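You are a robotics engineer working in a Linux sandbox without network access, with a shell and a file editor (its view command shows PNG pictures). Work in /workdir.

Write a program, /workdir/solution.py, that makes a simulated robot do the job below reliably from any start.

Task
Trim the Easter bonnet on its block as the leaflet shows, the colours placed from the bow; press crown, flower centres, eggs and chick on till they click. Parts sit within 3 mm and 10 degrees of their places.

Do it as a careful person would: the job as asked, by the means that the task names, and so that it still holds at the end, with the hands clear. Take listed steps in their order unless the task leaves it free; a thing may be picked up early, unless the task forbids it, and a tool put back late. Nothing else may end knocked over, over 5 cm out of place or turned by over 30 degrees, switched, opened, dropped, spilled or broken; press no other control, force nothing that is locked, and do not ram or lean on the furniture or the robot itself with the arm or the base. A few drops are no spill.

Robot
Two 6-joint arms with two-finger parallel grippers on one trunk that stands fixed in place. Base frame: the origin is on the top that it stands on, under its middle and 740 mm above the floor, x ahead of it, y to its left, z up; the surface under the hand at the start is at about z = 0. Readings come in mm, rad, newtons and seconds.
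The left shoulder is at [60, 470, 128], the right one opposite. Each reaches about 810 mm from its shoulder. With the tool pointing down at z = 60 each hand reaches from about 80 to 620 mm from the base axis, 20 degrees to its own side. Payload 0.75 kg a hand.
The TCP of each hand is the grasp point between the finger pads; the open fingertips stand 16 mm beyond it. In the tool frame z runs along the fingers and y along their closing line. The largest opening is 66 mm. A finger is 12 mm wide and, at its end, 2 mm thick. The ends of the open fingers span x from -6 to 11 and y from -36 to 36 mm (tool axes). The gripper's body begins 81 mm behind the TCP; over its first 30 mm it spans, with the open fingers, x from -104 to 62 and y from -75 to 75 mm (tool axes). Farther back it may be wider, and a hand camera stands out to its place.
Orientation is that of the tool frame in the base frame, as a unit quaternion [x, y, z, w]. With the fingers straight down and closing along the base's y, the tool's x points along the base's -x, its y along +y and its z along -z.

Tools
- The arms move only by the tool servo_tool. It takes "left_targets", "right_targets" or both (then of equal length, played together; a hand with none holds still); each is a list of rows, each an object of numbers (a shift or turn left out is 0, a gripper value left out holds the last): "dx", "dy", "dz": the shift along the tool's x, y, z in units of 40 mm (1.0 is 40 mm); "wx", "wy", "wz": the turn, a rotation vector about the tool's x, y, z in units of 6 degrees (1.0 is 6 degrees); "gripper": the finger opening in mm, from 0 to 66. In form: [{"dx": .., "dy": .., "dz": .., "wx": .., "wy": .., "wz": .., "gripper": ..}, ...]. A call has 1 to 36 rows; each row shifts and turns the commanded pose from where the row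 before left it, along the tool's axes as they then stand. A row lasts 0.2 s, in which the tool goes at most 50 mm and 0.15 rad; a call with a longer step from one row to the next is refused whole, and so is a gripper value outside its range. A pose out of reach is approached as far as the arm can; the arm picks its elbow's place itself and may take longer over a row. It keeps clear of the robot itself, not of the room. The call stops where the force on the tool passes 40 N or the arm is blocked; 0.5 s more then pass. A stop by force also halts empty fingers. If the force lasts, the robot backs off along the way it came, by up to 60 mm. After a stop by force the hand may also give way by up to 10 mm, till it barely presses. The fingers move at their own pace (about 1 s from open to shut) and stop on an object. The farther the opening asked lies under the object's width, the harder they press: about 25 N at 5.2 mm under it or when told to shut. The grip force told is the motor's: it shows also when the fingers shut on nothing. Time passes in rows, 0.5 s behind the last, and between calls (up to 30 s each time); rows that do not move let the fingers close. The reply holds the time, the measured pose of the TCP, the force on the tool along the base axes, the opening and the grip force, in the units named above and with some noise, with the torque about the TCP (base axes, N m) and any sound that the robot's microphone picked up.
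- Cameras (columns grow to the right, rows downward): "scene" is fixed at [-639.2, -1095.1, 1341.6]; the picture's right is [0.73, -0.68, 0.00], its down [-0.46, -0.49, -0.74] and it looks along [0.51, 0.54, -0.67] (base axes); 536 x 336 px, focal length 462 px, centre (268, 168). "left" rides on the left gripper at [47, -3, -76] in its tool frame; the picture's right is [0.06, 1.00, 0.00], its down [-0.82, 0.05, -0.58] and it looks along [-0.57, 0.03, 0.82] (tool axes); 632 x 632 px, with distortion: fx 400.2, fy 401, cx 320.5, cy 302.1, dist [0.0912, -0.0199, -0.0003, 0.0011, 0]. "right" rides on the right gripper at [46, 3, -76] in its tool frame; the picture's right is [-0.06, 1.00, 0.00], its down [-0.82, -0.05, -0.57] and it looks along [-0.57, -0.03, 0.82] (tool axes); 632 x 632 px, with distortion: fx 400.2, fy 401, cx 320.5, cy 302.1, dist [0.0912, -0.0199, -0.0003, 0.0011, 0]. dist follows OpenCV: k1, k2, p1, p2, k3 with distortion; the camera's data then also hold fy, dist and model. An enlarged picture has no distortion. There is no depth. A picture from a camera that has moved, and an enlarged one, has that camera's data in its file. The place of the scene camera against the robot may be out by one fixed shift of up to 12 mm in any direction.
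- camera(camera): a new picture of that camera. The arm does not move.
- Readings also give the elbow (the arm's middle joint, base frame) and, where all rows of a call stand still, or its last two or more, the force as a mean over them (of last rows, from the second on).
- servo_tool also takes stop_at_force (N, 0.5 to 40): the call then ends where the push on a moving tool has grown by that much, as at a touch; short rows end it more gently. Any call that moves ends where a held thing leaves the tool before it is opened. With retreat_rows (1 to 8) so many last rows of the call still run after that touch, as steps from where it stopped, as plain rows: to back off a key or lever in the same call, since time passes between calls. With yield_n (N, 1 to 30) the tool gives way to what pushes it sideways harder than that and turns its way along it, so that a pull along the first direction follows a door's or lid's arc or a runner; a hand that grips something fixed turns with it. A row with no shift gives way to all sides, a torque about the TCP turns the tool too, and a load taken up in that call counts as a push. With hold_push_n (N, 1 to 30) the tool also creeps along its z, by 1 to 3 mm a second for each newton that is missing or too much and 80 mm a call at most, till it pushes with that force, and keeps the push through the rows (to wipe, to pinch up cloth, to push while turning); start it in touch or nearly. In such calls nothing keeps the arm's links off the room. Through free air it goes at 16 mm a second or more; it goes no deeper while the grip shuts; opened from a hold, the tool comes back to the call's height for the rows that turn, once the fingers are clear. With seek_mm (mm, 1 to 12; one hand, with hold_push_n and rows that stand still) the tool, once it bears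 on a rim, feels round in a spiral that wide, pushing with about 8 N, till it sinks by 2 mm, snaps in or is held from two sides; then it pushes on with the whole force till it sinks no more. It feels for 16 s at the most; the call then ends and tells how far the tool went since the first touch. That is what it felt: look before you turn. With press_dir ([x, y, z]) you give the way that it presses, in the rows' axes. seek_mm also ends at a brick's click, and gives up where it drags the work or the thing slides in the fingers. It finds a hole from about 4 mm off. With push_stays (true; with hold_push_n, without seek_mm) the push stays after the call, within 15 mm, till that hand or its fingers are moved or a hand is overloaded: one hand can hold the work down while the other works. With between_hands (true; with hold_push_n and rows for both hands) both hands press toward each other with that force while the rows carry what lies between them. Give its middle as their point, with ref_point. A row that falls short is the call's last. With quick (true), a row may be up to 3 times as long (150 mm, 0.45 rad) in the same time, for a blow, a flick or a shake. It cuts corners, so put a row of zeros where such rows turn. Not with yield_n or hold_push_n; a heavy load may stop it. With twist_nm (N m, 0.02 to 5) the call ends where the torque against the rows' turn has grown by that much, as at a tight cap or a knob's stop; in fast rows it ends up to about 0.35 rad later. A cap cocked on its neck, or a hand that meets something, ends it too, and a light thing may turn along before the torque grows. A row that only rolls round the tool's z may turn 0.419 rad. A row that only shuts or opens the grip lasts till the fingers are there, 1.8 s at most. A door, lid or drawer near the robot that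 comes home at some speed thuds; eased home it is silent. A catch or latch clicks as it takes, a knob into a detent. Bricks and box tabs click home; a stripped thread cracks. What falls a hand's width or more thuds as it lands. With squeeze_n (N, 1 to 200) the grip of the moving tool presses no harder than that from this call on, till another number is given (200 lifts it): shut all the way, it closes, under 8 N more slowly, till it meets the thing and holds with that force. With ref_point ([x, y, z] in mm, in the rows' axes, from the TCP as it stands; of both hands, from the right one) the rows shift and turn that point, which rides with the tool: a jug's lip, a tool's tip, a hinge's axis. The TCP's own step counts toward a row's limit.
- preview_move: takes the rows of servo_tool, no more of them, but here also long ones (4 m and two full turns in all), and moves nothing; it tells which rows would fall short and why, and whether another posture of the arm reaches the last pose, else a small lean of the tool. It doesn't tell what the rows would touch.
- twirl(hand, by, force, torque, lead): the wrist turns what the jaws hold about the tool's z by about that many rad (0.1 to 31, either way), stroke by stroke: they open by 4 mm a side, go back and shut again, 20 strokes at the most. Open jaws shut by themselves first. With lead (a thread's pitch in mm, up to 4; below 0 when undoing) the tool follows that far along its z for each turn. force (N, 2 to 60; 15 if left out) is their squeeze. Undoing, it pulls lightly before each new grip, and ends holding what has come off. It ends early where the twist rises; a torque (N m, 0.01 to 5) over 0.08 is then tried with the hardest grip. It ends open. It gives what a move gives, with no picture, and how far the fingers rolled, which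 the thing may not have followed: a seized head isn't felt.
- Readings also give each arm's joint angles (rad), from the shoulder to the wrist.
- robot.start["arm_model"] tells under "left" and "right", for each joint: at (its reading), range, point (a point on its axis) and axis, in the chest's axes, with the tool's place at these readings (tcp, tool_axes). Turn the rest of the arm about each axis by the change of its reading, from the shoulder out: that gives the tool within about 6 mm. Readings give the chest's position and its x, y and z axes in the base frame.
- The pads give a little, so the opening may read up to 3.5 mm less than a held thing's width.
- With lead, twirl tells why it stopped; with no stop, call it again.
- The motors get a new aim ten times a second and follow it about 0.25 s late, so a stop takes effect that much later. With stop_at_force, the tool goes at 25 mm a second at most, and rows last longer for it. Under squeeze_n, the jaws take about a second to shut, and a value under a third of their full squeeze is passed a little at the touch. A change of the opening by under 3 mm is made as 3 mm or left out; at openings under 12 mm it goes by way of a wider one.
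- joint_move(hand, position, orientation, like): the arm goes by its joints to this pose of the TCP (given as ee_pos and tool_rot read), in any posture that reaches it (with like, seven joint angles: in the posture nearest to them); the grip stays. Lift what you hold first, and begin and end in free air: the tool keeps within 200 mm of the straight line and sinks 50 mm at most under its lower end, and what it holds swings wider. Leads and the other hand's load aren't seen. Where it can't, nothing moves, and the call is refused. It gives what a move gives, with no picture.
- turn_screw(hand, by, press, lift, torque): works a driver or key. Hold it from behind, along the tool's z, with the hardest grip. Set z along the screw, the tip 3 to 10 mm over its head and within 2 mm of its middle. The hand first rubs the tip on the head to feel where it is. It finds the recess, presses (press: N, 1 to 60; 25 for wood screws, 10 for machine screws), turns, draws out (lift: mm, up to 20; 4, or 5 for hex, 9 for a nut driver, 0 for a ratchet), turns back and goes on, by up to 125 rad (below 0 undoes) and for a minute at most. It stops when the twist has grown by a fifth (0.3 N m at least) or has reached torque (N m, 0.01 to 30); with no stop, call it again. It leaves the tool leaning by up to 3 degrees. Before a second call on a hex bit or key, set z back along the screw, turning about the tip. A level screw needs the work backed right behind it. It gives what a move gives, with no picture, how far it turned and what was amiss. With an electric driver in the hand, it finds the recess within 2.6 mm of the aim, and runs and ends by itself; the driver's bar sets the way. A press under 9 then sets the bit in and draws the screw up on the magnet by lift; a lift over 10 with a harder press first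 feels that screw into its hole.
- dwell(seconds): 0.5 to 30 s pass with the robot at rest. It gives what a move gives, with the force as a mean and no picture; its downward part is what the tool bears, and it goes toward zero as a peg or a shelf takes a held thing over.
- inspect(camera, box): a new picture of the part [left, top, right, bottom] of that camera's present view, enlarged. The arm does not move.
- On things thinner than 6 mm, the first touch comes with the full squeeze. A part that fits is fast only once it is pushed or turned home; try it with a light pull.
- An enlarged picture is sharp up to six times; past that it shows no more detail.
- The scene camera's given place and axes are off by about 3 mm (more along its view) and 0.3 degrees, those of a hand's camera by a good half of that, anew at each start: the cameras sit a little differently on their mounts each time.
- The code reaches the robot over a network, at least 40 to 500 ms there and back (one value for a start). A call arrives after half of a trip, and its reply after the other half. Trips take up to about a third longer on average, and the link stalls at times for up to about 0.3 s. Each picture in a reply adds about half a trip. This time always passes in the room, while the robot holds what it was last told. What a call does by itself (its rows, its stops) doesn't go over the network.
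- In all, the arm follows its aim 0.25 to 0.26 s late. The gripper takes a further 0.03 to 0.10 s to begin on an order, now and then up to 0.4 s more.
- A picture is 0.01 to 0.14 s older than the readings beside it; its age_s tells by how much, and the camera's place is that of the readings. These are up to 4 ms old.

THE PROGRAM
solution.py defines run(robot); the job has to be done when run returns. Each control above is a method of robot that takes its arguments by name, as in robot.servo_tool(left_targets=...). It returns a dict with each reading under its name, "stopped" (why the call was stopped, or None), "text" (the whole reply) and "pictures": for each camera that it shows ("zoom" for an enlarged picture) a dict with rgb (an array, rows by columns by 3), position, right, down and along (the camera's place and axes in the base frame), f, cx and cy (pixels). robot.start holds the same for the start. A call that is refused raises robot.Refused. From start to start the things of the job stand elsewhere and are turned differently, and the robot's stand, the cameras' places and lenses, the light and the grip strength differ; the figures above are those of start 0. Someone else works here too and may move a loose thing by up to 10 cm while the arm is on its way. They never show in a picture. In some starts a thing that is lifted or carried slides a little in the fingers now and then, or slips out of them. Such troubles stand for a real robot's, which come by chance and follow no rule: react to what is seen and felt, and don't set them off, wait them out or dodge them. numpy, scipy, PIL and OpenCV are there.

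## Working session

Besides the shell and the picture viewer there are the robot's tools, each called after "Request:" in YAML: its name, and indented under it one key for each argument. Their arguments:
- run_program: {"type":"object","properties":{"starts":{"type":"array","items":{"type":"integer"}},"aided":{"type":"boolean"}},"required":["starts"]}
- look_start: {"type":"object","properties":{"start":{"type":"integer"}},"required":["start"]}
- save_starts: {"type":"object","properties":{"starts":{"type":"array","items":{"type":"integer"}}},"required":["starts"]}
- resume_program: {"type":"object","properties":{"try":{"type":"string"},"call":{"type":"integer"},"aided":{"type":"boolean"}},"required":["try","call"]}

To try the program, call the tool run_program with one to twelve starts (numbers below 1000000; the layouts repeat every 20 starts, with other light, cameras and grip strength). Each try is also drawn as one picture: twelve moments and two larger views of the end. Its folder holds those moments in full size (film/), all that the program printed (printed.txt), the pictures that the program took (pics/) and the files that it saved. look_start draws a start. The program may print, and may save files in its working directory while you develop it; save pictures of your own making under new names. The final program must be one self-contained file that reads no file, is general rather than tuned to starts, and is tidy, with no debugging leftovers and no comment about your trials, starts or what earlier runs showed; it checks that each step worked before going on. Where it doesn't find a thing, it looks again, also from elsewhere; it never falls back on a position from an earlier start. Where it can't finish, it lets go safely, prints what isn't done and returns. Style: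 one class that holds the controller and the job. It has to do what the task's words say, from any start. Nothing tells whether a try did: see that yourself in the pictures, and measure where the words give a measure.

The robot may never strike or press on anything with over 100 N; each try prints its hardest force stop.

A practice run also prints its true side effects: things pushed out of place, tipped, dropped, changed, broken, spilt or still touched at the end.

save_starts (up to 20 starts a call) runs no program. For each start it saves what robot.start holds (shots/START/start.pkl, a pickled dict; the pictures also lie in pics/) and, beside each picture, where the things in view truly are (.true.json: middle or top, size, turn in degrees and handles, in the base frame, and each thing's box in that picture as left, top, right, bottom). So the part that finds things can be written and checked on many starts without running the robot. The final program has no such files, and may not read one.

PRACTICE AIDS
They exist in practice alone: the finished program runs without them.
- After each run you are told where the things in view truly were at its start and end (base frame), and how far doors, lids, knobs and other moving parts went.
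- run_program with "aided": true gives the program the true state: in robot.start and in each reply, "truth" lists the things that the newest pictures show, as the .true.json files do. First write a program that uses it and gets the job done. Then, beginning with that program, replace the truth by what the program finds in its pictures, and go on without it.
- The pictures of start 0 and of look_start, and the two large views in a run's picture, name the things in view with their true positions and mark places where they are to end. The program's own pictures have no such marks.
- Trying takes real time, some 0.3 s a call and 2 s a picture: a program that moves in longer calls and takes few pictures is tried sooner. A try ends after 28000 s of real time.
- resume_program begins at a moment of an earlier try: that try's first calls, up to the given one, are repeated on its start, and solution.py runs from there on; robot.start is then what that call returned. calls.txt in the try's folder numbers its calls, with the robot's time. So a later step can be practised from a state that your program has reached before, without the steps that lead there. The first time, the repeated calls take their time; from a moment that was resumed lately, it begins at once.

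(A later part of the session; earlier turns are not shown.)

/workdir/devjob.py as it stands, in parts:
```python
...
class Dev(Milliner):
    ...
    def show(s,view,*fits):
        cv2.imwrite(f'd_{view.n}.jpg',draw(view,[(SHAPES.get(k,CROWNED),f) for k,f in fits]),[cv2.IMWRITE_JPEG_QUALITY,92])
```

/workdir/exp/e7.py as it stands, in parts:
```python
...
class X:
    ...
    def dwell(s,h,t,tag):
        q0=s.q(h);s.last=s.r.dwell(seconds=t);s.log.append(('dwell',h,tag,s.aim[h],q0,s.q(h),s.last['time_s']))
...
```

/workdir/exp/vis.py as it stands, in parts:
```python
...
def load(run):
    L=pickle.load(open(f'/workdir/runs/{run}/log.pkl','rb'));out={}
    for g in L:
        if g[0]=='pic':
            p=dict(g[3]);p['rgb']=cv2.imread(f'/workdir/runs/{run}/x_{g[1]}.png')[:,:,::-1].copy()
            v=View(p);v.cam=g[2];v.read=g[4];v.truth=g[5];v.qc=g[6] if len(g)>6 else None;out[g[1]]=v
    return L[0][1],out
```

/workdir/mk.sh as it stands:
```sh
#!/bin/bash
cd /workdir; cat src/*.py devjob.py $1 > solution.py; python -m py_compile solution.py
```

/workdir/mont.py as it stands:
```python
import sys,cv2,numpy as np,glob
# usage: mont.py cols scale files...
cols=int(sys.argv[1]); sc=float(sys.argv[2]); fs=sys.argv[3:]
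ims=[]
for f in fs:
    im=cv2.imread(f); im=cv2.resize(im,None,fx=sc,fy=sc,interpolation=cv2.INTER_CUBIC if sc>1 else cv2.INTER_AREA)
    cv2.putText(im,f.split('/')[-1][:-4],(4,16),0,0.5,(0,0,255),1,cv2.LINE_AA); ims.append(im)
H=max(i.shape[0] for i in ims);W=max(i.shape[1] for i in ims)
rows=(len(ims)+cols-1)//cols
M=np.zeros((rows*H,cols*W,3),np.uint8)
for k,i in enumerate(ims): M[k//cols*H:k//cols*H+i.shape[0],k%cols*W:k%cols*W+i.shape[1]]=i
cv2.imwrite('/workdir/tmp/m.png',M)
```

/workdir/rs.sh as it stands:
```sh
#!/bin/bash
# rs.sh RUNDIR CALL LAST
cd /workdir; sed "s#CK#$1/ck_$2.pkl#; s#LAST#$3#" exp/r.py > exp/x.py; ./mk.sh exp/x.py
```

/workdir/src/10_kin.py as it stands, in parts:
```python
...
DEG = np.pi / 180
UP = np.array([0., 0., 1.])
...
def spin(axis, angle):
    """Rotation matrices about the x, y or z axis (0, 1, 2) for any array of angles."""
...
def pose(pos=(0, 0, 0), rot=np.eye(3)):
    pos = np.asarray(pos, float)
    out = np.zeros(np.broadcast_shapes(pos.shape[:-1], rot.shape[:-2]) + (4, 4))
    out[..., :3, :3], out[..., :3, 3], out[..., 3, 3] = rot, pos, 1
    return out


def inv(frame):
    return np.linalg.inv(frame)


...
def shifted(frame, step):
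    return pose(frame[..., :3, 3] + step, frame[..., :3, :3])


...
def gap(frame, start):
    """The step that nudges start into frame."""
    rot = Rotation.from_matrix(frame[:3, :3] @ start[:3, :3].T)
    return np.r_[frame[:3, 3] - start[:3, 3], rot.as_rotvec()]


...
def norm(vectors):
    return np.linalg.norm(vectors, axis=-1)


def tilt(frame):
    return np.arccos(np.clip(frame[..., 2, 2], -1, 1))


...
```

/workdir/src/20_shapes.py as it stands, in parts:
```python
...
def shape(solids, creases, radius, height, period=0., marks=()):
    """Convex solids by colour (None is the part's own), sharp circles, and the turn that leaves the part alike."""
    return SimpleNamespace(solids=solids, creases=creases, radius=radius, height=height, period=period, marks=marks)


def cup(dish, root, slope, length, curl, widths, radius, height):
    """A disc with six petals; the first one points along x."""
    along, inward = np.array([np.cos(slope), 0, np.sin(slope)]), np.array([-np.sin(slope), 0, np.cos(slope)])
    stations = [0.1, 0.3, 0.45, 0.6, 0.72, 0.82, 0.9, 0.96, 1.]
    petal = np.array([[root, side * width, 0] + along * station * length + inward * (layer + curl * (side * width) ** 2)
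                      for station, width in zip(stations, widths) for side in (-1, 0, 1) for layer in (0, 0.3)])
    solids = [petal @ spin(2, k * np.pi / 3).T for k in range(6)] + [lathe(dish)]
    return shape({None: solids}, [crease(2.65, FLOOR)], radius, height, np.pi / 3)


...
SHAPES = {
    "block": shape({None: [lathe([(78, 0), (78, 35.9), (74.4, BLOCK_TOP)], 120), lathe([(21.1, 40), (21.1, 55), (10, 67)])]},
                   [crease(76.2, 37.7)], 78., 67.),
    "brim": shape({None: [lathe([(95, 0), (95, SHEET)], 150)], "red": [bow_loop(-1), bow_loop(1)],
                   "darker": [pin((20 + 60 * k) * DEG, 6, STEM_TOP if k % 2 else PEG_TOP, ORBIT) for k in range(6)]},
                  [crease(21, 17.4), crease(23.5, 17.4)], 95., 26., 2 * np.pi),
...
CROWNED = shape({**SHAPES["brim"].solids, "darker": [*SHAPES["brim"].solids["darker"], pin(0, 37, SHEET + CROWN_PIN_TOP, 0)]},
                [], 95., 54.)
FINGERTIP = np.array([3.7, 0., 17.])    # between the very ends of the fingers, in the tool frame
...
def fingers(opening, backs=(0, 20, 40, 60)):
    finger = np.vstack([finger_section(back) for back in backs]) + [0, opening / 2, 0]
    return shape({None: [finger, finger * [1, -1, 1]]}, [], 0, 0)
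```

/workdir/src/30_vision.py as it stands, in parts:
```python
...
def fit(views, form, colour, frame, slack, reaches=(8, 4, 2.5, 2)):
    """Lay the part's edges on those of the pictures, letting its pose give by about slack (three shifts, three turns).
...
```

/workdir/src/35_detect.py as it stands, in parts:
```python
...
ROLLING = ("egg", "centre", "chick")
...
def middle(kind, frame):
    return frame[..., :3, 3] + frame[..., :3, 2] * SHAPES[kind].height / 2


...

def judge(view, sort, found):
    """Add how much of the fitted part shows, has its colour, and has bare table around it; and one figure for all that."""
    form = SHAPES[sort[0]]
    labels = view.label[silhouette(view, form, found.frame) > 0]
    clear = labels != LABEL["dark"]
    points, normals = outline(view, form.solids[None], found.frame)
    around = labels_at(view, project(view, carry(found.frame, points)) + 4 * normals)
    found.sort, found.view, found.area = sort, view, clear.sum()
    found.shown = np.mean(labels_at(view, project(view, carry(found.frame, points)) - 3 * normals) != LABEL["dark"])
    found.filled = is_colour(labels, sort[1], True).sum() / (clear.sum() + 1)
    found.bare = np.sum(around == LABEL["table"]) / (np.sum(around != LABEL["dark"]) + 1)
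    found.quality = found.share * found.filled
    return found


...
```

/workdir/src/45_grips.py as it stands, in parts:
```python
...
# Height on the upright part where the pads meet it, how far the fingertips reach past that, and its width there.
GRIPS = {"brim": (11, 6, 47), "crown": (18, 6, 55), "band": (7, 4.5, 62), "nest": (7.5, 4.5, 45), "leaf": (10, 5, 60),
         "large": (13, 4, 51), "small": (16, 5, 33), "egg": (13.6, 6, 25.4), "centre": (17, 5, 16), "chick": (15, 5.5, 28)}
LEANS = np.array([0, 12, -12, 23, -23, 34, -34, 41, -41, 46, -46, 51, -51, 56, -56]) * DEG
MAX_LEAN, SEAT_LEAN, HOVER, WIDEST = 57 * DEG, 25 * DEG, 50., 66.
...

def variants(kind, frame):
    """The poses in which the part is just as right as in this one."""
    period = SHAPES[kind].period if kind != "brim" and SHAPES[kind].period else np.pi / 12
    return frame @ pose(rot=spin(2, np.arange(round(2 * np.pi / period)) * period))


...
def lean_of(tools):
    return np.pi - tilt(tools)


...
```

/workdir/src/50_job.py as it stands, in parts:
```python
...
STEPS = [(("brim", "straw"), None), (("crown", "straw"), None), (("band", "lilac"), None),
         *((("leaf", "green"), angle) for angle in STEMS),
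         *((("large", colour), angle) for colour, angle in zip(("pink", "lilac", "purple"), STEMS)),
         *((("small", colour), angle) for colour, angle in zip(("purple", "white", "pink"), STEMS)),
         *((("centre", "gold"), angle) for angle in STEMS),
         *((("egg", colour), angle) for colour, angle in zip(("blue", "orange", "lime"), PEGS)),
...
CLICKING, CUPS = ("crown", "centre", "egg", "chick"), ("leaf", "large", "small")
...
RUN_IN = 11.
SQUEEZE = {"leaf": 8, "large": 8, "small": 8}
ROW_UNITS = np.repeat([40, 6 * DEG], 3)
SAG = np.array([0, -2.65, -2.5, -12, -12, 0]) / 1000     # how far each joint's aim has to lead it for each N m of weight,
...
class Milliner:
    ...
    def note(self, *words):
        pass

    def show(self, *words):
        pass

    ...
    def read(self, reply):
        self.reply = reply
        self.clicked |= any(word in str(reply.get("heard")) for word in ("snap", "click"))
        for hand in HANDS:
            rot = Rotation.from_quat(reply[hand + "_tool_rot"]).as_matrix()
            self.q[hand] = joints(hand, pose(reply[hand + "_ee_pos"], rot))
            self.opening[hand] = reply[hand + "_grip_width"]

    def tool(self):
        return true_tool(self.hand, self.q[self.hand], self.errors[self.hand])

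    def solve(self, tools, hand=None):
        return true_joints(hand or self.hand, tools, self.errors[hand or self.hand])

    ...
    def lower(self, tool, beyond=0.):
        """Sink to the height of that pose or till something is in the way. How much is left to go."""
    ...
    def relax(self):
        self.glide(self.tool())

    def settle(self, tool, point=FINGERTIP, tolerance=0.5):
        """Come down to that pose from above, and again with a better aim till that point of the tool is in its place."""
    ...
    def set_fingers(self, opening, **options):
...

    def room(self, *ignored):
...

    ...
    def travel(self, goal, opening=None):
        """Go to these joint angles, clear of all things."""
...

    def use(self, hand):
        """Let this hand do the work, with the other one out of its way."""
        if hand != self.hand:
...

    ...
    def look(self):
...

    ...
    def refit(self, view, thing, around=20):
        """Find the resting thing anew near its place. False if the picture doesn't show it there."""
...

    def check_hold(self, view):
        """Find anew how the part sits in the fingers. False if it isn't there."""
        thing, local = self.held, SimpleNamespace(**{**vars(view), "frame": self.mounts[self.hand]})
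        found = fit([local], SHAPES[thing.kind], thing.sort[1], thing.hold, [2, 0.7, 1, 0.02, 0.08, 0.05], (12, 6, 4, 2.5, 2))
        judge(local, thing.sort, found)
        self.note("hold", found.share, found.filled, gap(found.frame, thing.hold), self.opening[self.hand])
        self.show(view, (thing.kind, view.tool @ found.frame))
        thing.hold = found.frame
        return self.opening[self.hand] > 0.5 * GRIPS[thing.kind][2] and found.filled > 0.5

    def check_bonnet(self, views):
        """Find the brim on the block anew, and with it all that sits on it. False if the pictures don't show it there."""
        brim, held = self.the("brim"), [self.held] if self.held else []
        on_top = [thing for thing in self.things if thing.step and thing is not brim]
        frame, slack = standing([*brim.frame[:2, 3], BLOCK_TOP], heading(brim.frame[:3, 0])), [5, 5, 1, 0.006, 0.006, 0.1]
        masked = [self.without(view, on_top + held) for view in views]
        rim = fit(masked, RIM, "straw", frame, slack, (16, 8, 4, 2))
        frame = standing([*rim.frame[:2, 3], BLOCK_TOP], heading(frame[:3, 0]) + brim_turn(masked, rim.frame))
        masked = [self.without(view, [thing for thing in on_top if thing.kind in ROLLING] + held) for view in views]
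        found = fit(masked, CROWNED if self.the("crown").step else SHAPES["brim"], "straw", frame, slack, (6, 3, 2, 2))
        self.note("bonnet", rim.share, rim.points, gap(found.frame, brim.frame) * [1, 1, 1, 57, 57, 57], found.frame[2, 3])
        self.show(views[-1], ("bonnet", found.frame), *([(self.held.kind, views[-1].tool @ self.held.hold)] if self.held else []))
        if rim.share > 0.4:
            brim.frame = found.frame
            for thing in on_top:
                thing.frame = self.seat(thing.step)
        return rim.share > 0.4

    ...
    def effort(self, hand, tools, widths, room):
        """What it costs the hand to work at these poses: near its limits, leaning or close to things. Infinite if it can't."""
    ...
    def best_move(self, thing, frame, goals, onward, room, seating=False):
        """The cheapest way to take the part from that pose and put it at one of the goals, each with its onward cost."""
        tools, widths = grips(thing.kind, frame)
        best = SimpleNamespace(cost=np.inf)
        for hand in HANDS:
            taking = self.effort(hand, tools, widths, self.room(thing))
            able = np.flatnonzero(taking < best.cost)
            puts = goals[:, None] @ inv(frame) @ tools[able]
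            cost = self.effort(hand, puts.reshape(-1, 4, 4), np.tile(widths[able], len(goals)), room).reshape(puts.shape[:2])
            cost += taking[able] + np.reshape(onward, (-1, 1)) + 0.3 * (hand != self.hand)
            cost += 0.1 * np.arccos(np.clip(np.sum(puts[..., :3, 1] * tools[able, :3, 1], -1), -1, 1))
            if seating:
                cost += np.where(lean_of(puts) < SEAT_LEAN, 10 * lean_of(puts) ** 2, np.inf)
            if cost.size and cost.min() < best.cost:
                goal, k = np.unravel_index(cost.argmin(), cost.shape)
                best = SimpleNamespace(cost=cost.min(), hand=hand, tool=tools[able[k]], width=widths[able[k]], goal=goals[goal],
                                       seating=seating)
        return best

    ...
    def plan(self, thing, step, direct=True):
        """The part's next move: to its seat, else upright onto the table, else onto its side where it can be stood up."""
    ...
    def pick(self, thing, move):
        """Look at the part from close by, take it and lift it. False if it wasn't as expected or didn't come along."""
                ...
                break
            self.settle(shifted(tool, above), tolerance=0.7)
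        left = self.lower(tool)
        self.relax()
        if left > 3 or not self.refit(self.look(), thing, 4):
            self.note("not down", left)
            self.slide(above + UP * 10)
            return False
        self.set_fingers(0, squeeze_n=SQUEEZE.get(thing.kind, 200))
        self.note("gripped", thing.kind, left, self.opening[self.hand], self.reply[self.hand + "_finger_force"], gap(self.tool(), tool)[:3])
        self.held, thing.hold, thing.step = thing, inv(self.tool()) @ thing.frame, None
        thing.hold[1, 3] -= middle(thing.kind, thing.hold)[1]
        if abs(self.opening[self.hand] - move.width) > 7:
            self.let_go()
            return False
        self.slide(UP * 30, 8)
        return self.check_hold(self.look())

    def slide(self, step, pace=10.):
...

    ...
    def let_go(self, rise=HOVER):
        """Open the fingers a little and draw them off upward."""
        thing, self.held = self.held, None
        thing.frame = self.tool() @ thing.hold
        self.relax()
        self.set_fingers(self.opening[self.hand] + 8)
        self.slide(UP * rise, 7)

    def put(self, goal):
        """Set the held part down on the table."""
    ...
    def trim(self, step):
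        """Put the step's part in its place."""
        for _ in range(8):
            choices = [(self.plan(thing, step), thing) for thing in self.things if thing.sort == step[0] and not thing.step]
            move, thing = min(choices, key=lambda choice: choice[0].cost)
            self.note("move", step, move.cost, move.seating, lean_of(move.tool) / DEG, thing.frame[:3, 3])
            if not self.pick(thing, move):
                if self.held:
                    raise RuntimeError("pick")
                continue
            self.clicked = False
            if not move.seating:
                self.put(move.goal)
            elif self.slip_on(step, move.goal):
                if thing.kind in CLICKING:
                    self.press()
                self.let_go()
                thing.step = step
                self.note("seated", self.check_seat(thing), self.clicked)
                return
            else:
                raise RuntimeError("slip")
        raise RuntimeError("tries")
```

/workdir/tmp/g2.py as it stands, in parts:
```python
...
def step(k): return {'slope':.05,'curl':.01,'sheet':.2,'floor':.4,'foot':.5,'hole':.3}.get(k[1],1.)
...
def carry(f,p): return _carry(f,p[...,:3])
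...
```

```bash
cd /workdir; grep -E "TEST|gripped|hold|put|TEXT" runs/032_start1/printed.txt | cut -c1-160 | head -60; ls runs/032_start1/*.jpg | xargs -n1 basename | sort -V | tr '\n' ' '
```

```text
TEST ('leaf', 'green') 8 1.8801350555325689
[168 344s r] gripped leaf -0.83 43.8 6.8 [ 0.65  0.84 -0.69]
TEST ('leaf', 'green') 16 1.5417830381226993
[181 364s r] gripped leaf -0.78 35.3 9.5 [-0.21  0.33 -0.66]
TEST ('large', 'lilac') 8 1.4346479539346886
[193 382s r] gripped large -0.3 50.4 7.9 [-0.76  0.43 -0.8 ]
[195 385s r] hold 0.89 0.98 [ 0.55 -0.18 -0.33  0.    0.   -0.  ] 50.4
[198 388s r] hold 0.92 0.98 [ 0.01  0.   -0.04  0.    0.    0.  ] 50.4
[200 389s r] hold 0.91 0.98 [ 0.01 -0.   -0.02 -0.    0.   -0.  ] 50.4
[204 394s r] put 0.41 [ 2.61  2.07  0.36  0.01 -0.01  0.  ]
TEST ('large', 'lilac') 16 1.423987615194163
[218 412s r] gripped large 0.33 50.0 14.9 [-0.35  0.49  0.12]
[220 414s r] hold 0.9 0.98 [-0.65  0.01 -0.16 -0.01 -0.    0.  ] 50.0
[223 418s r] hold 0.9 0.98 [ 0.01 -0.01 -0.03  0.    0.   -0.  ] 50.0
[225 419s r] hold 0.91 0.98 [ 0.    0.   -0.01 -0.   -0.   -0.  ] 50.0
[229 424s r] put 0.44 [ 3.44  0.96  0.4   0.01 -0.02  0.  ]
TEST ('small', 'white') 8 1.0636040059142846
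[244 448s r] gripped small 0.66 32.5 9.0 [-0.26  0.29  0.48]
[246 450s r] hold 0.94 0.97 [ 1.28 -0.09 -0.23  0.    0.01  0.  ] 32.5
[249 454s r] hold 0.93 0.97 [-0.07  0.    0.04 -0.   -0.    0.  ] 32.5
[251 455s r] hold 0.95 0.97 [ 0.08 -0.02 -0.09  0.    0.    0.  ] 32.5
[255 460s r] put 0.54 [ 0.19  3.23  0.46  0.02 -0.    0.  ]
TEST ('small', 'white') 16 1.0527448337549692
[269 478s r] gripped small 0.54 32.2 15.5 [0.1  0.31 0.43]
[271 481s r] hold 0.95 0.97 [ 0.75 -0.13 -0.06  0.   -0.    0.  ] 32.2
[274 484s r] hold 0.97 0.97 [-0.04  0.02  0.09  0.   -0.    0.  ] 32.2
[276 486s r] hold 0.96 0.97 [ 0.02 -0.03 -0.03  0.    0.    0.  ] 32.2
[278 489s r] put 5.76 [ 0.18  2.65  5.7   0.01 -0.   -0.  ]
TEST ('small', 'white') 200 1.0464037163191082
[292 506s r] gripped small -0.36 31.8 33.3 [-0.41  1.56 -0.64]
[294 508s r] hold 0.97 0.97 [ 0.25  0.   -0.08 -0.   -0.   -0.  ] 31.8
[297 511s r] hold 0.95 0.97 [ 0.03  0.03 -0.1  -0.   -0.   -0.  ] 31.8
[299 513s r] hold 0.95 0.97 [-0.04  0.02  0.07 -0.   -0.    0.  ] 31.8
[304 519s r] put 0.47 [-0.52  3.61  0.37  0.02 -0.    0.  ]
TEST ('large', 'lilac') 200 1.421788044978684
[318 540s r] gripped large 0.42 49.7 32.8 [-0.72  0.57  0.69]
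[320 542s r] hold 0.9 0.98 [-0.36 -0.05 -0.46 -0.   -0.   -0.  ] 49.7
[323 545s r] hold 0.91 0.98 [-0.    0.01 -0.01 -0.   -0.    0.  ] 49.7
[325 547s r] hold 0.89 0.98 [ 0.   -0.01 -0.02  0.    0.    0.  ] 49.7
[329 552s r] put 0.63 [ 3.07  2.16  0.59  0.01 -0.01  0.  ]
TEST ('leaf', 'green') 200 1.5469746546333862
[343 573s r] gripped leaf -0.18 31.8 21.8 [ 0.26  0.89 -0.15]
  [346] TEXT ['stopped in row 5 (right hand): the held thing left the tool; the commanded pose is now the measured one'] []
d_161.jpg d_164.jpg d_167.jpg d_173.jpg d_177.jpg d_180.jpg d_186.jpg d_189.jpg d_192.jpg d_195.jpg d_198.jpg d_200.jpg d_208.jpg d_210.jpg d_214.jpg d_217.jpg d_220.jpg d_223.jpg d_225.jpg d_233.jpg d_235.jpg d_240.jpg d_243.jpg d_246.jpg d_249.jpg d_251.jpg d_259.jpg d_261.jpg d_265.jpg d_268.jpg d_271.jpg d_274.jpg d_276.jpg d_282.jpg d_284.jpg d_288.jpg d_291.jpg d_294.jpg d_297.jpg d_299.jpg d_308.jpg d_310.jpg d_313.jpg d_317.jpg d_320.jpg d_323.jpg d_325.jpg d_333.jpg d_335.jpg d_339.jpg d_342.jpg 
```

```bash
cd /workdir; cd runs/032_start1; python ../../mont.py 3 0.7 d_164.jpg d_167.jpg d_173.jpg d_180.jpg d_342.jpg d_195.jpg; grep -E "refit leaf" printed.txt | cut -c1-160
```

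```text
[161 334s r] refit leaf [0.92 0.91] [ 0.2  -0.41  0.61 -0.    0.    0.  ] 1.0
[164 338s r] refit leaf [0.9 0.9] [-0.05 -0.06  0.23 -0.    0.   -0.  ] 1.0
[167 341s r] refit leaf [0.88 0.88] [-0.09 -0.13  0.   -0.   -0.   -0.  ] 0.98
[173 351s r] refit leaf [0.91 0.92] [-0.14 -0.57 -0.59  0.01 -0.    0.  ] 1.0
[177 358s r] refit leaf [0.88 0.9 ] [ 0.07 -0.16  0.7  -0.01  0.   -0.  ] 1.0
[180 361s r] refit leaf [0.88 0.88] [-0.13 -0.14 -0.2  -0.    0.    0.  ] 0.97
[335 561s r] refit leaf [0.07 0.95] [-8.27  4.71 -0.08 -0.   -0.   -0.23] 1.0
[339 568s r] refit leaf [0.88 0.88] [-0.06 -0.27  0.15  0.    0.01 -0.  ] 1.0
[342 572s r] refit leaf [0.85 0.85] [ 0.13  0.09  0.06  0.   -0.    0.  ] 0.99
```

View /workdir/tmp/m.png

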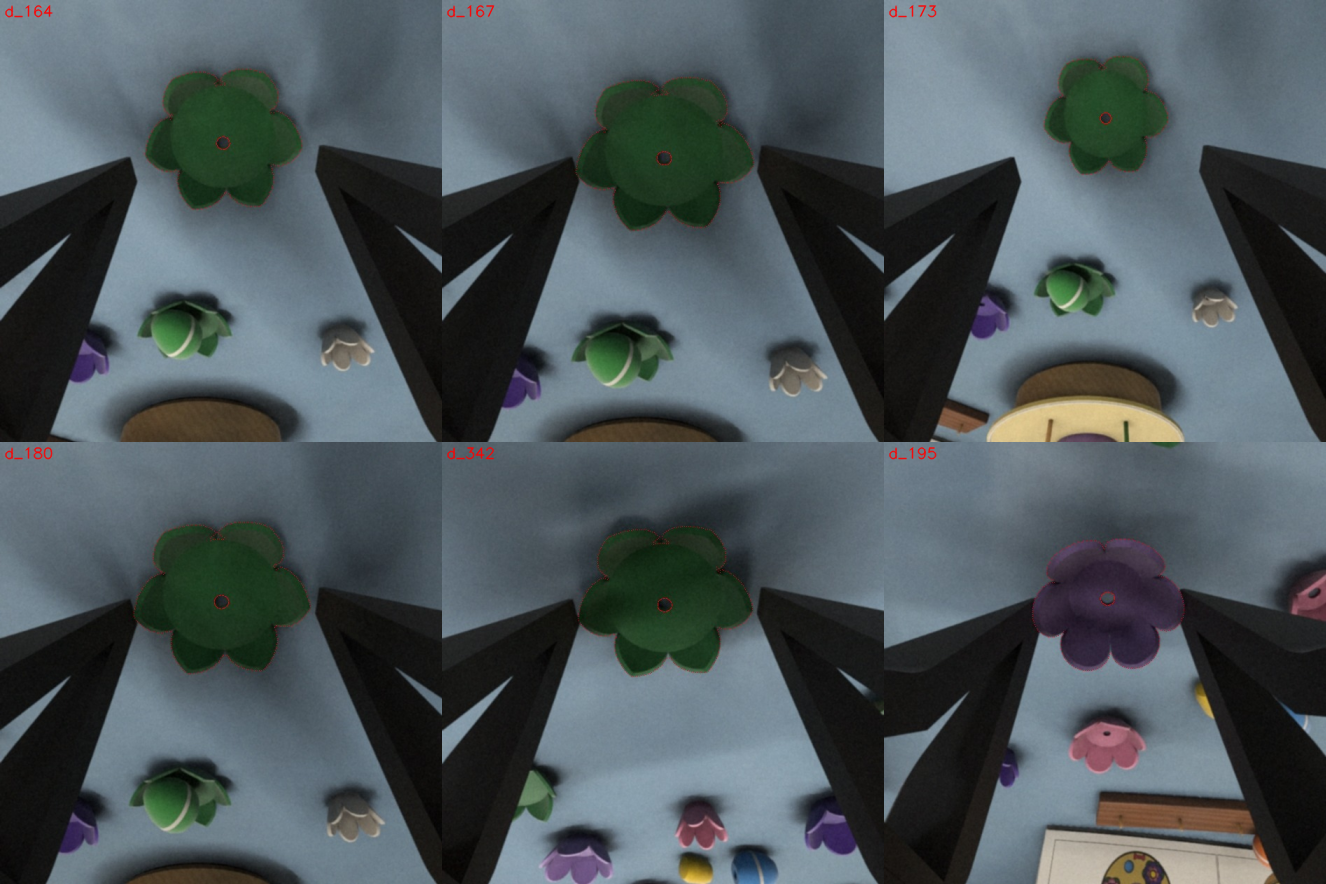

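```bash
cd /workdir; cat > exp/e22.py <<'E'
def run(robot):
    global LEANS
    m=Dev(robot,'/workdir/runs/031_start1/ck_157.pkl')
    LEANS=LEANS[:1]
    leaves=[t for t in m.things if t.kind=='leaf' and abs(t.frame[0,3]-233)>10]
    for t,turnby,depth in ((leaves[0],0,8),(leaves[1],30,8)):
        GRIPS['leaf']=(10,depth,60)
        t.frame=t.frame@pose(rot=spin(2,turnby*DEG));mv=m.best_move(t,t.frame,t.frame[None],0,m.room(t));t.frame=t.frame@pose(rot=spin(2,-turnby*DEG))
        m.use(mv.hand);rel=inv(t.frame)@mv.tool
        m.travel(m.solve(shifted(mv.tool,UP*50)),66);m.refit(m.look(),t)
        m.settle(shifted(t.frame@rel,UP*16));m.refit(m.look(),t);m.settle(shifted(t.frame@rel,UP*16))
        print('left',m.lower(t.frame@rel));m.relax()
        for w in (56,50,46,42,38,0):
            m.set_fingers(w,squeeze_n=8);m.read(m.robot.dwell(seconds=1));v=m.look()
            print(w,m.opening[m.hand],m.reply[m.hand+'_finger_force'],carry(m.tool(),FINGERTIP[None]),[ (x['name'],x.get('middle')) for x in m.robot.truth if 'leaf' in x['name']] if 0 else '');m.refit(v,t)
        m.slide(UP*30,8);v=m.look();m.show(v);print(m.opening[m.hand],m.reply[m.hand+'_finger_force'])
        m.slide(-UP*29,8);m.set_fingers(66);m.slide(UP*50,8)
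E
./mk.sh exp/e22.py
```

```text
(no output)
```

Request:
resume_program:
  try: "031_start1"
  call: 157
  aided: true

```text
start 1: the program ran to its end; ended at 429 s after 74 calls; force stops 0; side effects: none; picture: runs/033_start1/film.png
truly, at the start (base frame, mm): wooden hat block middle [333.0, 22.0, 34.0], turned -109.0 degrees; bonnet brim middle [273.0, 273.0, 13.0], turned 158.0 degrees; lilac hatband middle [484.0, 201.0, 7.0], turned 101.0 degrees; yarn nest middle [496.0, 314.0, 7.0], turned 171.0 degrees; felt leaf ring middle [232.0, -133.0, 6.0], turned -94.0 degrees; large pink flower middle [404.0, -320.0, 9.0], turned -6.0 degrees; small purple flower middle [444.0, -392.0, 9.0], turned 35.0 degrees; felt leaf ring middle [215.0, -341.0, 6.0], turned -99.0 degrees; large lilac flower middle [292.0, -342.0, 9.0], turned 165.0 degrees; small white flower middle [154.0, -62.0, 9.0], turned -121.0 degrees; felt leaf ring middle [141.0, -223.0, 6.0], turned 149.0 degrees; large purple flower middle [307.0, -158.0, 9.0], turned -5.0 degrees; small pink flower middle [283.0, -244.0, 9.0], turned -179.0 degrees; bonnet crown middle [480.0, 63.0, 26.0], turned -98.0 degrees; felt chick middle [480.0, 393.0, 12.0], turned 7.0 degrees; flower centre middle [419.0, 244.0, 8.0], turned -168.0 degrees
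truly, at the end (base frame, mm): bonnet brim middle [333.0, 22.0, 53.0], turned 92.0 degrees; lilac hatband middle [333.0, 22.0, 50.0], turned 98.0 degrees; yarn nest middle [496.0, 314.0, 7.0], turned 171.0 degrees; felt leaf ring middle [232.0, -133.0, 6.0], turned -94.0 degrees; large pink flower middle [404.0, -320.0, 9.0], turned -6.0 degrees; small purple flower middle [444.0, -392.0, 9.0], turned 35.0 degrees; felt leaf ring middle [217.0, -332.0, 6.0], turned -99.0 degrees; large lilac flower middle [292.0, -342.0, 9.0], turned 165.0 degrees; small white flower middle [154.0, -62.0, 9.0], turned -121.0 degrees; felt leaf ring middle [143.0, -218.0, 6.0], turned 149.0 degrees; large purple flower middle [307.0, -158.0, 9.0], turned -5.0 degrees; small pink flower middle [283.0, -244.0, 9.0], turned -179.0 degrees; bonnet crown middle [333.0, 22.0, 70.0], turned -98.0 degrees; felt chick middle [480.0, 393.0, 12.0], turned 7.0 degrees; flower centre middle [419.0, 244.0, 8.0], turned -168.0 degrees; blue felt egg middle [357.0, -219.0, 12.0], turned 133.0 degrees
[161 334s r] refit leaf [0.92 0.93] [ 0.25 -0.53  0.64 -0.01  0.   -0.  ] 1.0
[164 340s r] settled 1 [-0.11  0.07 -0.71]
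[165 340s r] refit leaf [0.89 0.89] [-0.12  0.09  0.14  0.   -0.    0.  ] 1.0
[167 343s r] settled 0 [ 0.15 -0.1  -1.66]
left -0.22368901950423492
56 55.6 1.4 [[ 143.03 -224.55    1.93]] 
[172 350s r] refit leaf [0.33 0.4 ] [-1.61  1.17 -0.51  0.01  0.01  0.  ] 0.83
50 49.0 1.7 [[ 143.14 -224.66    1.93]] 
[175 352s r] refit leaf [0.22 0.22] [-0.3   0.18  0.81 -0.    0.    0.01] 0.82
  [176] TEXT ['stopped in row 1 (right hand): the held thing left the tool; the commanded pose is now the measured one'] []
[176 354s r] stopped stopped in row 1 (right hand): the held thing left the tool; the commanded pose is now the measured one
46 45.1 3.2 [[ 143.56 -224.18    2.06]] 
[178 355s r] refit leaf [0.14 0.15] [-0.79  0.96  1.28  0.    0.   -0.02] 0.81
  [179] TEXT ['stopped in row 1 (right hand): the held thing left the tool; the commanded pose is now the measured one'] []
[179 357s r] stopped stopped in row 1 (right hand): the held thing left the tool; the commanded pose is now the measured one
42 42.0 4.4 [[ 143.78 -224.04    2.17]] 
[181 359s r] refit leaf [0.13 0.13] [-0.44  0.66  1.97  0.   -0.   -0.01] 0.8
38 38.8 5.3 [[ 143.78 -223.94    2.17]] 
[184 361s r] refit leaf [0.11 0.1 ] [-0.5   0.14  2.9   0.   -0.    0.  ] 0.81
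0 38.8 5.3 [[ 143.78 -223.94    2.17]] 
[187 364s r] refit leaf [0.11 0.11] [-0.03  0.29  2.58  0.01 -0.    0.01] 0.8
38.8 5.8
[194 376s r] refit leaf [0.91 0.91] [-0.23 -0.04  0.55 -0.    0.    0.  ] 1.0
[200 389s r] settled 4 [-0.14 -0.19  0.33]
[201 389s r] refit leaf [0.86 0.86] [-0.01 -0.14 -0.1   0.    0.01  0.  ] 1.0
[206 400s r] settled 3 [-0.52 -0.22 -0.23]
left 0.07559130158334071
56 57.0 0.1 [[ 216.5  -339.33    3.81]] 
[211 406s r] refit leaf [0.88 0.87] [-0.53  0.98  0.03 -0.    0.   -0.  ] 0.97
50 50.0 0.3 [[ 216.71 -339.03    4.31]] 
[214 409s r] refit leaf [0.24 0.31] [-0.78  2.5  -0.46  0.   -0.   -0.02] 0.69
46 45.8 1.2 [[ 216.94 -338.79    4.52]] 
[217 411s r] refit leaf [0.22 0.19] [ 0.68  1.5  -1.34  0.   -0.   -0.01] 0.71
42 42.0 2.1 [[ 217.14 -338.59    4.72]] 
[220 414s r] refit leaf [0.13 0.16] [ 0.91  3.9  -0.55  0.    0.    0.01] 0.67
38 38.1 3.7 [[ 217.63 -338.59    4.62]] 
[223 417s r] refit leaf [0.13 0.16] [-1.05  5.11  2.54  0.   -0.   -0.01] 0.66
0 35.0 5.0 [[ 218.49 -337.76    4.75]] 
[226 420s r] refit leaf [0.08 0.15] [ 1.9   6.16 -0.56  0.    0.    0.02] 0.64
35.0 5.3
```

```bash
cd /workdir/runs/033_start1; python - <<'E'
import pickle,cv2,numpy as np,glob,sys,types
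sys.path.insert(0,'/workdir')
ims=[]
for n in (172,175,178,184,187,189,211,214,217,223,226,228):
    d=pickle.load(open(f'v_{n}.pkl','rb'));im=cv2.imdecode(d['png'],1)[:,:,::-1][70:400,150:490].copy()
    im=np.uint8(np.clip(im*1.6,0,255));cv2.putText(im,f"{n} {d['opening'][d['hand']]}",(4,16),0,.5,(0,0,255),1);ims.append(im)
cv2.imwrite('/workdir/tmp/m.png',np.vstack([np.hstack(ims[k:k+4]) for k in (0,4,8)]))
E
```

```text
(no output)
```

View /workdir/tmp/m.png

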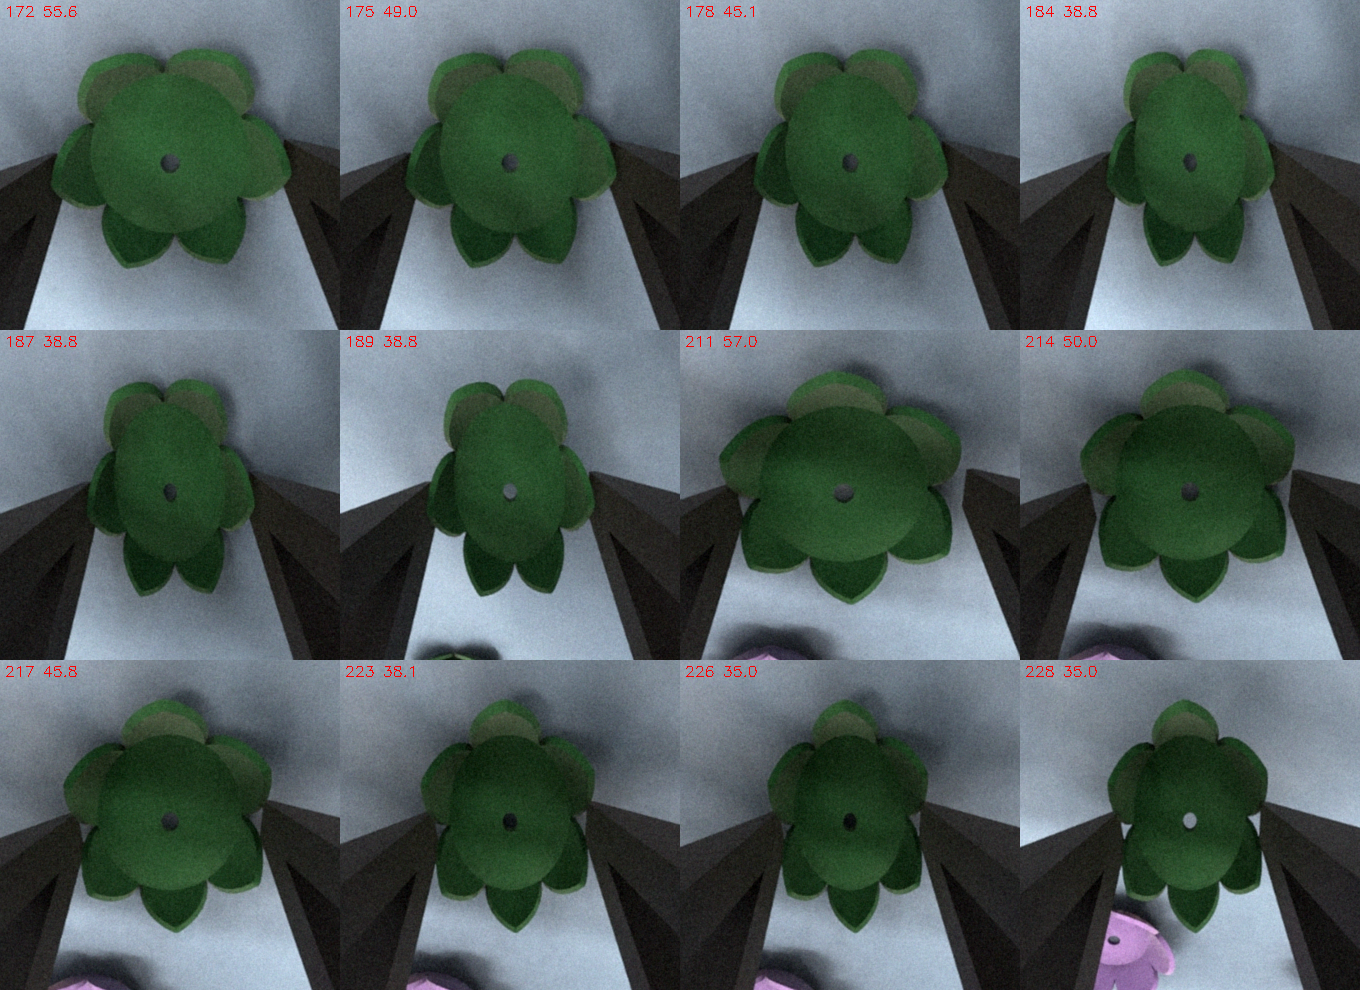

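```bash
cd /workdir; ls runs | tr '\n' ' '; echo; ls tmp | tr '\n' ' '; echo; cat tmp/p1.py; du -sh runs; df -h /workdir | tail -1
```

```text
002_start1 003_start1 004_start1 005_start1 006_start1 007_start1 007_start13 008_start1 008_start13 008_start15 008_start5 009_start10 009_start16 010_start0 010_start1 010_start2 010_start3 010_start4 010_start5 010_start6 010_start7 010_start8 010_start9 011_start7 011_start8 012_start7 013_start10 014_start1 014_start4 015_start1 016_start1 017_start1 018_start1 019_start1 020_start1 020_start5 021_start1 021_start4 022_start2 023_start1 024_start2 025_start2 026_start2 026_start23 027_start2 027_start23 028_start2 029_start1 030_start1 031_start1 032_start1 033_start1 
a.py a.txt b.txt best_009_start10.pkl best_010_start0.pkl best_010_start1.pkl best_010_start2.pkl best_010_start3.pkl best_010_start4.pkl best_010_start5.pkl best_010_start6.pkl best_010_start7.pkl best_010_start8.pkl best_010_start9.pkl c2_009_start10.pkl c2_010_start0.pkl c2_010_start1.pkl c2_010_start2.pkl c2_010_start3.pkl c2_010_start4.pkl c2_010_start5.pkl c2_010_start6.pkl c2_010_start7.pkl c2_010_start8.pkl c2_010_start9.pkl cal.pkl cal.py cal010_0.pkl cal010_8.pkl cal2.py cal3.py cal_009_start10.pkl cal_010_start0.pkl cal_010_start1.pkl cal_010_start2.pkl cal_010_start3.pkl cal_010_start4.pkl cal_010_start5.pkl cal_010_start6.pkl cal_010_start7.pkl cal_010_start8.pkl cal_010_start9.pkl col.py fr.py fr2.py fr3.py g1.py g2.py geo.json h_010_start0.pkl h_010_start1.pkl h_010_start2.pkl h_010_start3.pkl h_010_start4.pkl h_010_start5.pkl h_010_start6.pkl h_010_start7.pkl h_010_start8.pkl h_010_start9.pkl k.py ld.py ld2.py m.png m0.png m1.png m2.png o.py p1.py rd.py src_old t1.py t2.py t3.py t4.py t5.py t6.py t7.py t8.py t9.py 
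import glob,sys
for _f in sorted(glob.glob('/workdir/src/*.py'))+['/workdir/devjob.py']: exec(compile(open(_f).read(),_f,'exec'))
def offline(ck):
    m=Dev.__new__(Dev);m.__dict__.update(pickle.load(open(ck,'rb')));m.robot=SimpleNamespace(n=0,time=0);m.field=distance_field(m.heights);return m
if __name__=='__main__' and len(sys.argv)>1:
  for ck in sys.argv[1:]:
    m=offline(ck)
    for step in STEPS:
        th=[t for t in m.things if t.sort==step[0] and not t.step][0];t0=time.time();mv=m.plan(th,step)
        print(step,'%.1f'%mv.cost,*( [mv.hand,mv.seating,mv.goal[:3,3],round(lean_of(mv.tool)/DEG),round(tilt(mv.goal)/DEG)] if mv.cost<1e9 else []),'%.1fs'%(time.time()-t0))
        th.frame=m.seat(step);th.step=step
1.1G	runs
/dev/vda        252G  2.6G   79G   4% /
```

```bash
cd /workdir; python - <<'E'
s=open('src/45_grips.py').read()
s=s.replace('"leaf": (10, 5, 60)','"leaf": (10, 6, 60)')
s=s.replace('LEANS = np.array','PINCH = {"leaf": 54}    # the felt leaves squash, and so does their hole: the fingers shut on them only this far\nLEANS = np.array',1)
open('src/45_grips.py','w').write(s)
s=open('src/20_shapes.py').read()
s=s.replace('''def cup(dish''','''def squashed(form, across, share):
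    """The shape pressed to that share of its width along the direction across."""
    press = np.eye(3) - (1 - share) * np.outer(across, across)
    return shape({tint: [solid @ press for solid in solids] for tint, solids in form.solids.items()},
                 [(ring @ press, faces) for ring, faces in form.creases], form.radius, form.height, form.period, form.marks)


def cup(dish''')
open('src/20_shapes.py','w').write(s)
s=open('src/35_detect.py').read()
s=s.replace('''def judge(view, sort, found):''','''def judge(view, sort, found, form=None):''').replace('''    form = SHAPES[sort[0]]
    labels = view.label[silhouette''','''    form = form or SHAPES[sort[0]]
    labels = view.label[silhouette''')
open('src/35_detect.py','w').write(s)
s=open('src/50_job.py').read()
s=s.replace("self.set_fingers(0, squeeze_n=SQUEEZE.get(thing.kind, 200))","self.set_fingers(PINCH.get(thing.kind, 0))")
s=s.replace('SQUEEZE = {"leaf": 8, "large": 8, "small": 8}\n','')
a=s.index("    def check_hold");b=s.index("    def check_bonnet")
s=s[:a]+'''    def check_hold(self, view):
        """Find anew how the part sits in the fingers. False if it isn't there."""
        thing, local = self.held, SimpleNamespace(**{**vars(view), "frame": self.mounts[self.hand]})
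        form, colour = SHAPES[thing.kind], thing.sort[1]
        if thing.kind in PINCH:
            form = squashed(form, thing.hold[1, :3], (self.opening[self.hand] + 1.4) / GRIPS[thing.kind][2])
        found = fit([local], form, colour, thing.hold, [2, 0.7, 1, 0.02, 0.08, 0.05], (12, 6, 4, 2.5, 2))
        judge(local, thing.sort, found, form)
        self.note("hold", found.share, found.filled, gap(found.frame, thing.hold) * [1, 1, 1, 57, 57, 57], self.opening[self.hand])
        self.show(view, (form, view.tool @ found.frame))
        thing.hold = found.frame
        return self.opening[self.hand] > 0.5 * GRIPS[thing.kind][2] and found.filled > 0.5

'''+s[b:]
s=s.replace('''        if abs(self.opening[self.hand] - move.width) > 7:''','''        if abs(self.opening[self.hand] - PINCH.get(thing.kind, move.width)) > 7:''')
s=s.replace('''        self.set_fingers(self.opening[self.hand] + 8)''','''        self.set_fingers(self.opening[self.hand] + 8 + 6 * (thing.kind in PINCH))''')
s=s.replace('''            taking = self.effort(hand, tools, widths, self.room(thing))''','''            taking = self.effort(hand, tools, widths, self.room(thing, *(other for other in self.things if rides(thing, other))))''')
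s=s.replace('''        for _ in range(8):
            choices =''','''        for _ in range(8):
            for host in (thing for thing in self.things if thing.sort == step[0] and not thing.step):
                for rider in (other for other in self.things if rides(other, host)):
                    move = self.plan(rider, next(step for step in STEPS if step[0] == rider.sort), False)
                    self.note("clear", rider.sort, move.cost, lean_of(move.tool) / DEG, tilt(move.goal) / DEG)
                    if self.pick(rider, move):
                        self.put(move.goal)
            choices =''')
open('src/50_job.py','w').write(s)
s=open('src/45_grips.py').read()
s=s.replace('''def variants(kind''','''def rides(thing, host):
    """Whether the thing lies in or on that loose cup."""
    return (thing.kind in ROLLING and host.kind in CUPS and not host.step
            and norm((middle(thing.kind, thing.frame) - host.frame[:3, 3])[:2]) < SHAPES[host.kind].radius + 4)


def variants(kind''')
open('src/45_grips.py','w').write(s)
s=open('devjob.py').read()
s=s.replace("[(SHAPES.get(k,CROWNED),f) for k,f in fits]","[(SHAPES.get(k,CROWNED) if isinstance(k,str) else k,f) for k,f in fits]")
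open('devjob.py','w').write(s)
E
./rs.sh 031_start1 157 12
```

```text
(no output)
```

Request:
resume_program:
  try: "031_start1"
  call: 157
  aided: true

```text
start 1: the program crashed; ended at 376 s after 26 calls; force stops 0; side effects: hat leaves is still touched; picture: runs/034_start1/film.png
truly, at the start (base frame, mm): wooden hat block middle [333.0, 22.0, 34.0], turned -109.0 degrees; bonnet brim middle [273.0, 273.0, 13.0], turned 158.0 degrees; lilac hatband middle [484.0, 201.0, 7.0], turned 101.0 degrees; yarn nest middle [496.0, 314.0, 7.0], turned 171.0 degrees; felt leaf ring middle [232.0, -133.0, 6.0], turned -94.0 degrees; large pink flower middle [404.0, -320.0, 9.0], turned -6.0 degrees; small purple flower middle [444.0, -392.0, 9.0], turned 35.0 degrees; felt leaf ring middle [215.0, -341.0, 6.0], turned -99.0 degrees; large lilac flower middle [292.0, -342.0, 9.0], turned 165.0 degrees; small white flower middle [154.0, -62.0, 9.0], turned -121.0 degrees; felt leaf ring middle [141.0, -223.0, 6.0], turned 149.0 degrees; large purple flower middle [307.0, -158.0, 9.0], turned -5.0 degrees; small pink flower middle [283.0, -244.0, 9.0], turned -179.0 degrees; bonnet crown middle [480.0, 63.0, 26.0], turned -98.0 degrees; felt chick middle [480.0, 393.0, 12.0], turned 7.0 degrees; flower centre middle [419.0, 244.0, 8.0], turned -168.0 degrees
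truly, at the end (base frame, mm): wooden hat block middle [333.0, 22.0, 34.0], turned -109.0 degrees; bonnet brim middle [333.0, 22.0, 53.0], turned 92.0 degrees; lilac hatband middle [333.0, 22.0, 50.0], turned 98.0 degrees; yarn nest middle [496.0, 314.0, 7.0], turned 171.0 degrees; felt leaf ring middle [232.0, -133.0, 6.0], turned -94.0 degrees; large pink flower middle [404.0, -320.0, 9.0], turned -6.0 degrees; small purple flower middle [444.0, -392.0, 9.0], turned 35.0 degrees; felt leaf ring middle [215.0, -341.0, 6.0], turned -99.0 degrees; large lilac flower middle [292.0, -342.0, 9.0], turned 165.0 degrees; small white flower middle [154.0, -62.0, 9.0], turned -121.0 degrees; felt leaf ring middle [142.0, -220.0, 37.0], turned 149.0 degrees; large purple flower middle [307.0, -158.0, 9.0], turned -5.0 degrees; small pink flower middle [283.0, -244.0, 9.0], turned -179.0 degrees; bonnet crown middle [333.0, 22.0, 70.0], turned -98.0 degrees; felt chick middle [480.0, 393.0, 12.0], turned 7.0 degrees; flower centre middle [419.0, 244.0, 8.0], turned -168.0 degrees
s r] refit leaf [0.71 0.72] [ 0.07 -0.01  0.13 -0.   -0.    0.  ] 0.99
[180 373s r] refit leaf [0.64 0.64] [-0.11 -0.1  -0.17  0.    0.   -0.  ] 0.99
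  [181] TEXT ['stopped in row 1 (right hand): the held thing left the tool; the commanded pose is now the measured one'] []
[181 374s r] stopped stopped in row 1 (right hand): the held thing left the tool; the commanded pose is now the measured one
[181 374s r] gripped leaf -0.72 52.1 0.4 [-0.34  0.84 -0.41]
[183 376s r] hold 0.62 0.97 [-0.6  -0.11  1.79  0.12 -0.   -0.  ] 52.8
solution.py:835: RuntimeWarning: invalid value encountered in cast
  cell = np.clip(np.rint((points[..., :2] - CORNER) / CELL).astype(int), 0, np.array(CELLS) - 1)
solution.py:837: RuntimeWarning: invalid value encountered in cast
  below, above = (room.field[level.astype(int) + k, cell[..., 0], cell[..., 1]] for k in (0, 1))
Traceback (most recent call last):
  File "solution.py", line 1516, in run
    if not any(t.step==step for t in m.things): m.trim(step);m.save()
                                                ~~~~~~^^^^^^
  File "solution.py", line 1465, in trim
    elif self.slip_on(step, move.goal):
         ~~~~~~~~~~~~^^^^^^^^^^^^^^^^^
  File "solution.py", line 1411, in slip_on
    self.travel(self.solve(shifted(over(clear + 23), ahead)))
    ~~~~~~~~~~~^^^^^^^^^^^^^^^^^^^^^^^^^^^^^^^^^^^^^^^^^^^^^^
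  File "solution.py", line 1105, in travel
    path = self.route(goal, max(opening or 0, self.opening[self.hand]))
  File "solution.py", line 1094, in route
    free = leeway_in(room, true_tool(hand, path, self.errors[hand]), balls)
  File "solution.py", line 850, in leeway_in
    return np.minimum(clearance(room, points, balls[:, 3]), np.min(points[..., 2] - balls[:, 3] + 5 * (balls[:, 3] < 3), -1))
                      ~~~~~~~~~^^^^^^^^^^^^^^^^^^^^^^^^^^^
  File "solution.py", line 837, in clearance
    below, above = (room.field[level.astype(int) + k, cell[..., 0], cell[..., 1]] for k in (0, 1))
    ^^^^^^^^^^^^
  File "solution.py", line 837, in <genexpr>
    below, above = (room.field[level.astype(int) + k, cell[..., 0], cell[..., 1]] for k in (0, 1))
                    ~~~~~~~~~~^^^^^^^^^^^^^^^^^^^^^^^^^^^^^^^^^^^^^^^^^^^^^^^^^^^
IndexError: index -9223372036854775808 is out of bounds for axis 0 with size 16
```

```bash
cd /workdir; head -30 runs/034_start1/printed.txt | cut -c1-200; cd runs/034_start1; python ../../mont.py 3 0.7 $(ls d_*.jpg | sort -V | tail -6)
```

```text
[157 0s l] plan [  inf 13.57]
[157 0s l] clear ('egg', 'lime') 13.57 51.0 0.0
[161 338s r] refit egg [0.67 0.39] [ 0.45 -0.8  -0.11  0.02 -0.02 -0.02] 0.97
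[163 341s r] settled 0 [-0.19  0.62 -0.74]
[164 341s r] refit egg [0.59 0.58] [-0.08  2.1  -3.73 -0.13  0.07 -0.  ] 1.0
[169 352s r] settled 3 [-0.63  0.16  0.8 ]
[170 352s r] refit egg [0.66 0.68] [  0.59 -27.1    4.13   0.18   0.44   3.  ] 1.0
[170 352s r] move (('leaf', 'green'), 80) 6.27 True 23.0 [ 143.05 -224.33   -0.5 ]
[173 363s r] refit leaf [0.81 0.81] [ 0.13 -0.31  0.38 -0.01  0.01  0.  ] 1.0
[176 370s r] settled 1 [ 0.32 -0.02 -0.9 ]
[177 370s r] refit leaf [0.71 0.72] [ 0.07 -0.01  0.13 -0.   -0.    0.  ] 0.99
[180 373s r] refit leaf [0.64 0.64] [-0.11 -0.1  -0.17  0.    0.   -0.  ] 0.99
  [181] TEXT ['stopped in row 1 (right hand): the held thing left the tool; the commanded pose is now the measured one'] []
[181 374s r] stopped stopped in row 1 (right hand): the held thing left the tool; the commanded pose is now the measured one
[181 374s r] gripped leaf -0.72 52.1 0.4 [-0.34  0.84 -0.41]
[183 376s r] hold 0.62 0.97 [-0.6  -0.11  1.79  0.12 -0.   -0.  ] 52.8
solution.py:835: RuntimeWarning: invalid value encountered in cast
  cell = np.clip(np.rint((points[..., :2] - CORNER) / CELL).astype(int), 0, np.array(CELLS) - 1)
solution.py:837: RuntimeWarning: invalid value encountered in cast
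  below, above = (room.field[level.astype(int) + k, cell[..., 0], cell[..., 1]] for k in (0, 1))
Traceback (most recent call last):
  File "solution.py", line 1516, in run
    if not any(t.step==step for t in m.things): m.trim(step);m.save()
                                                ~~~~~~^^^^^^
  File "solution.py", line 1465, in trim
    elif self.slip_on(step, move.goal):
```

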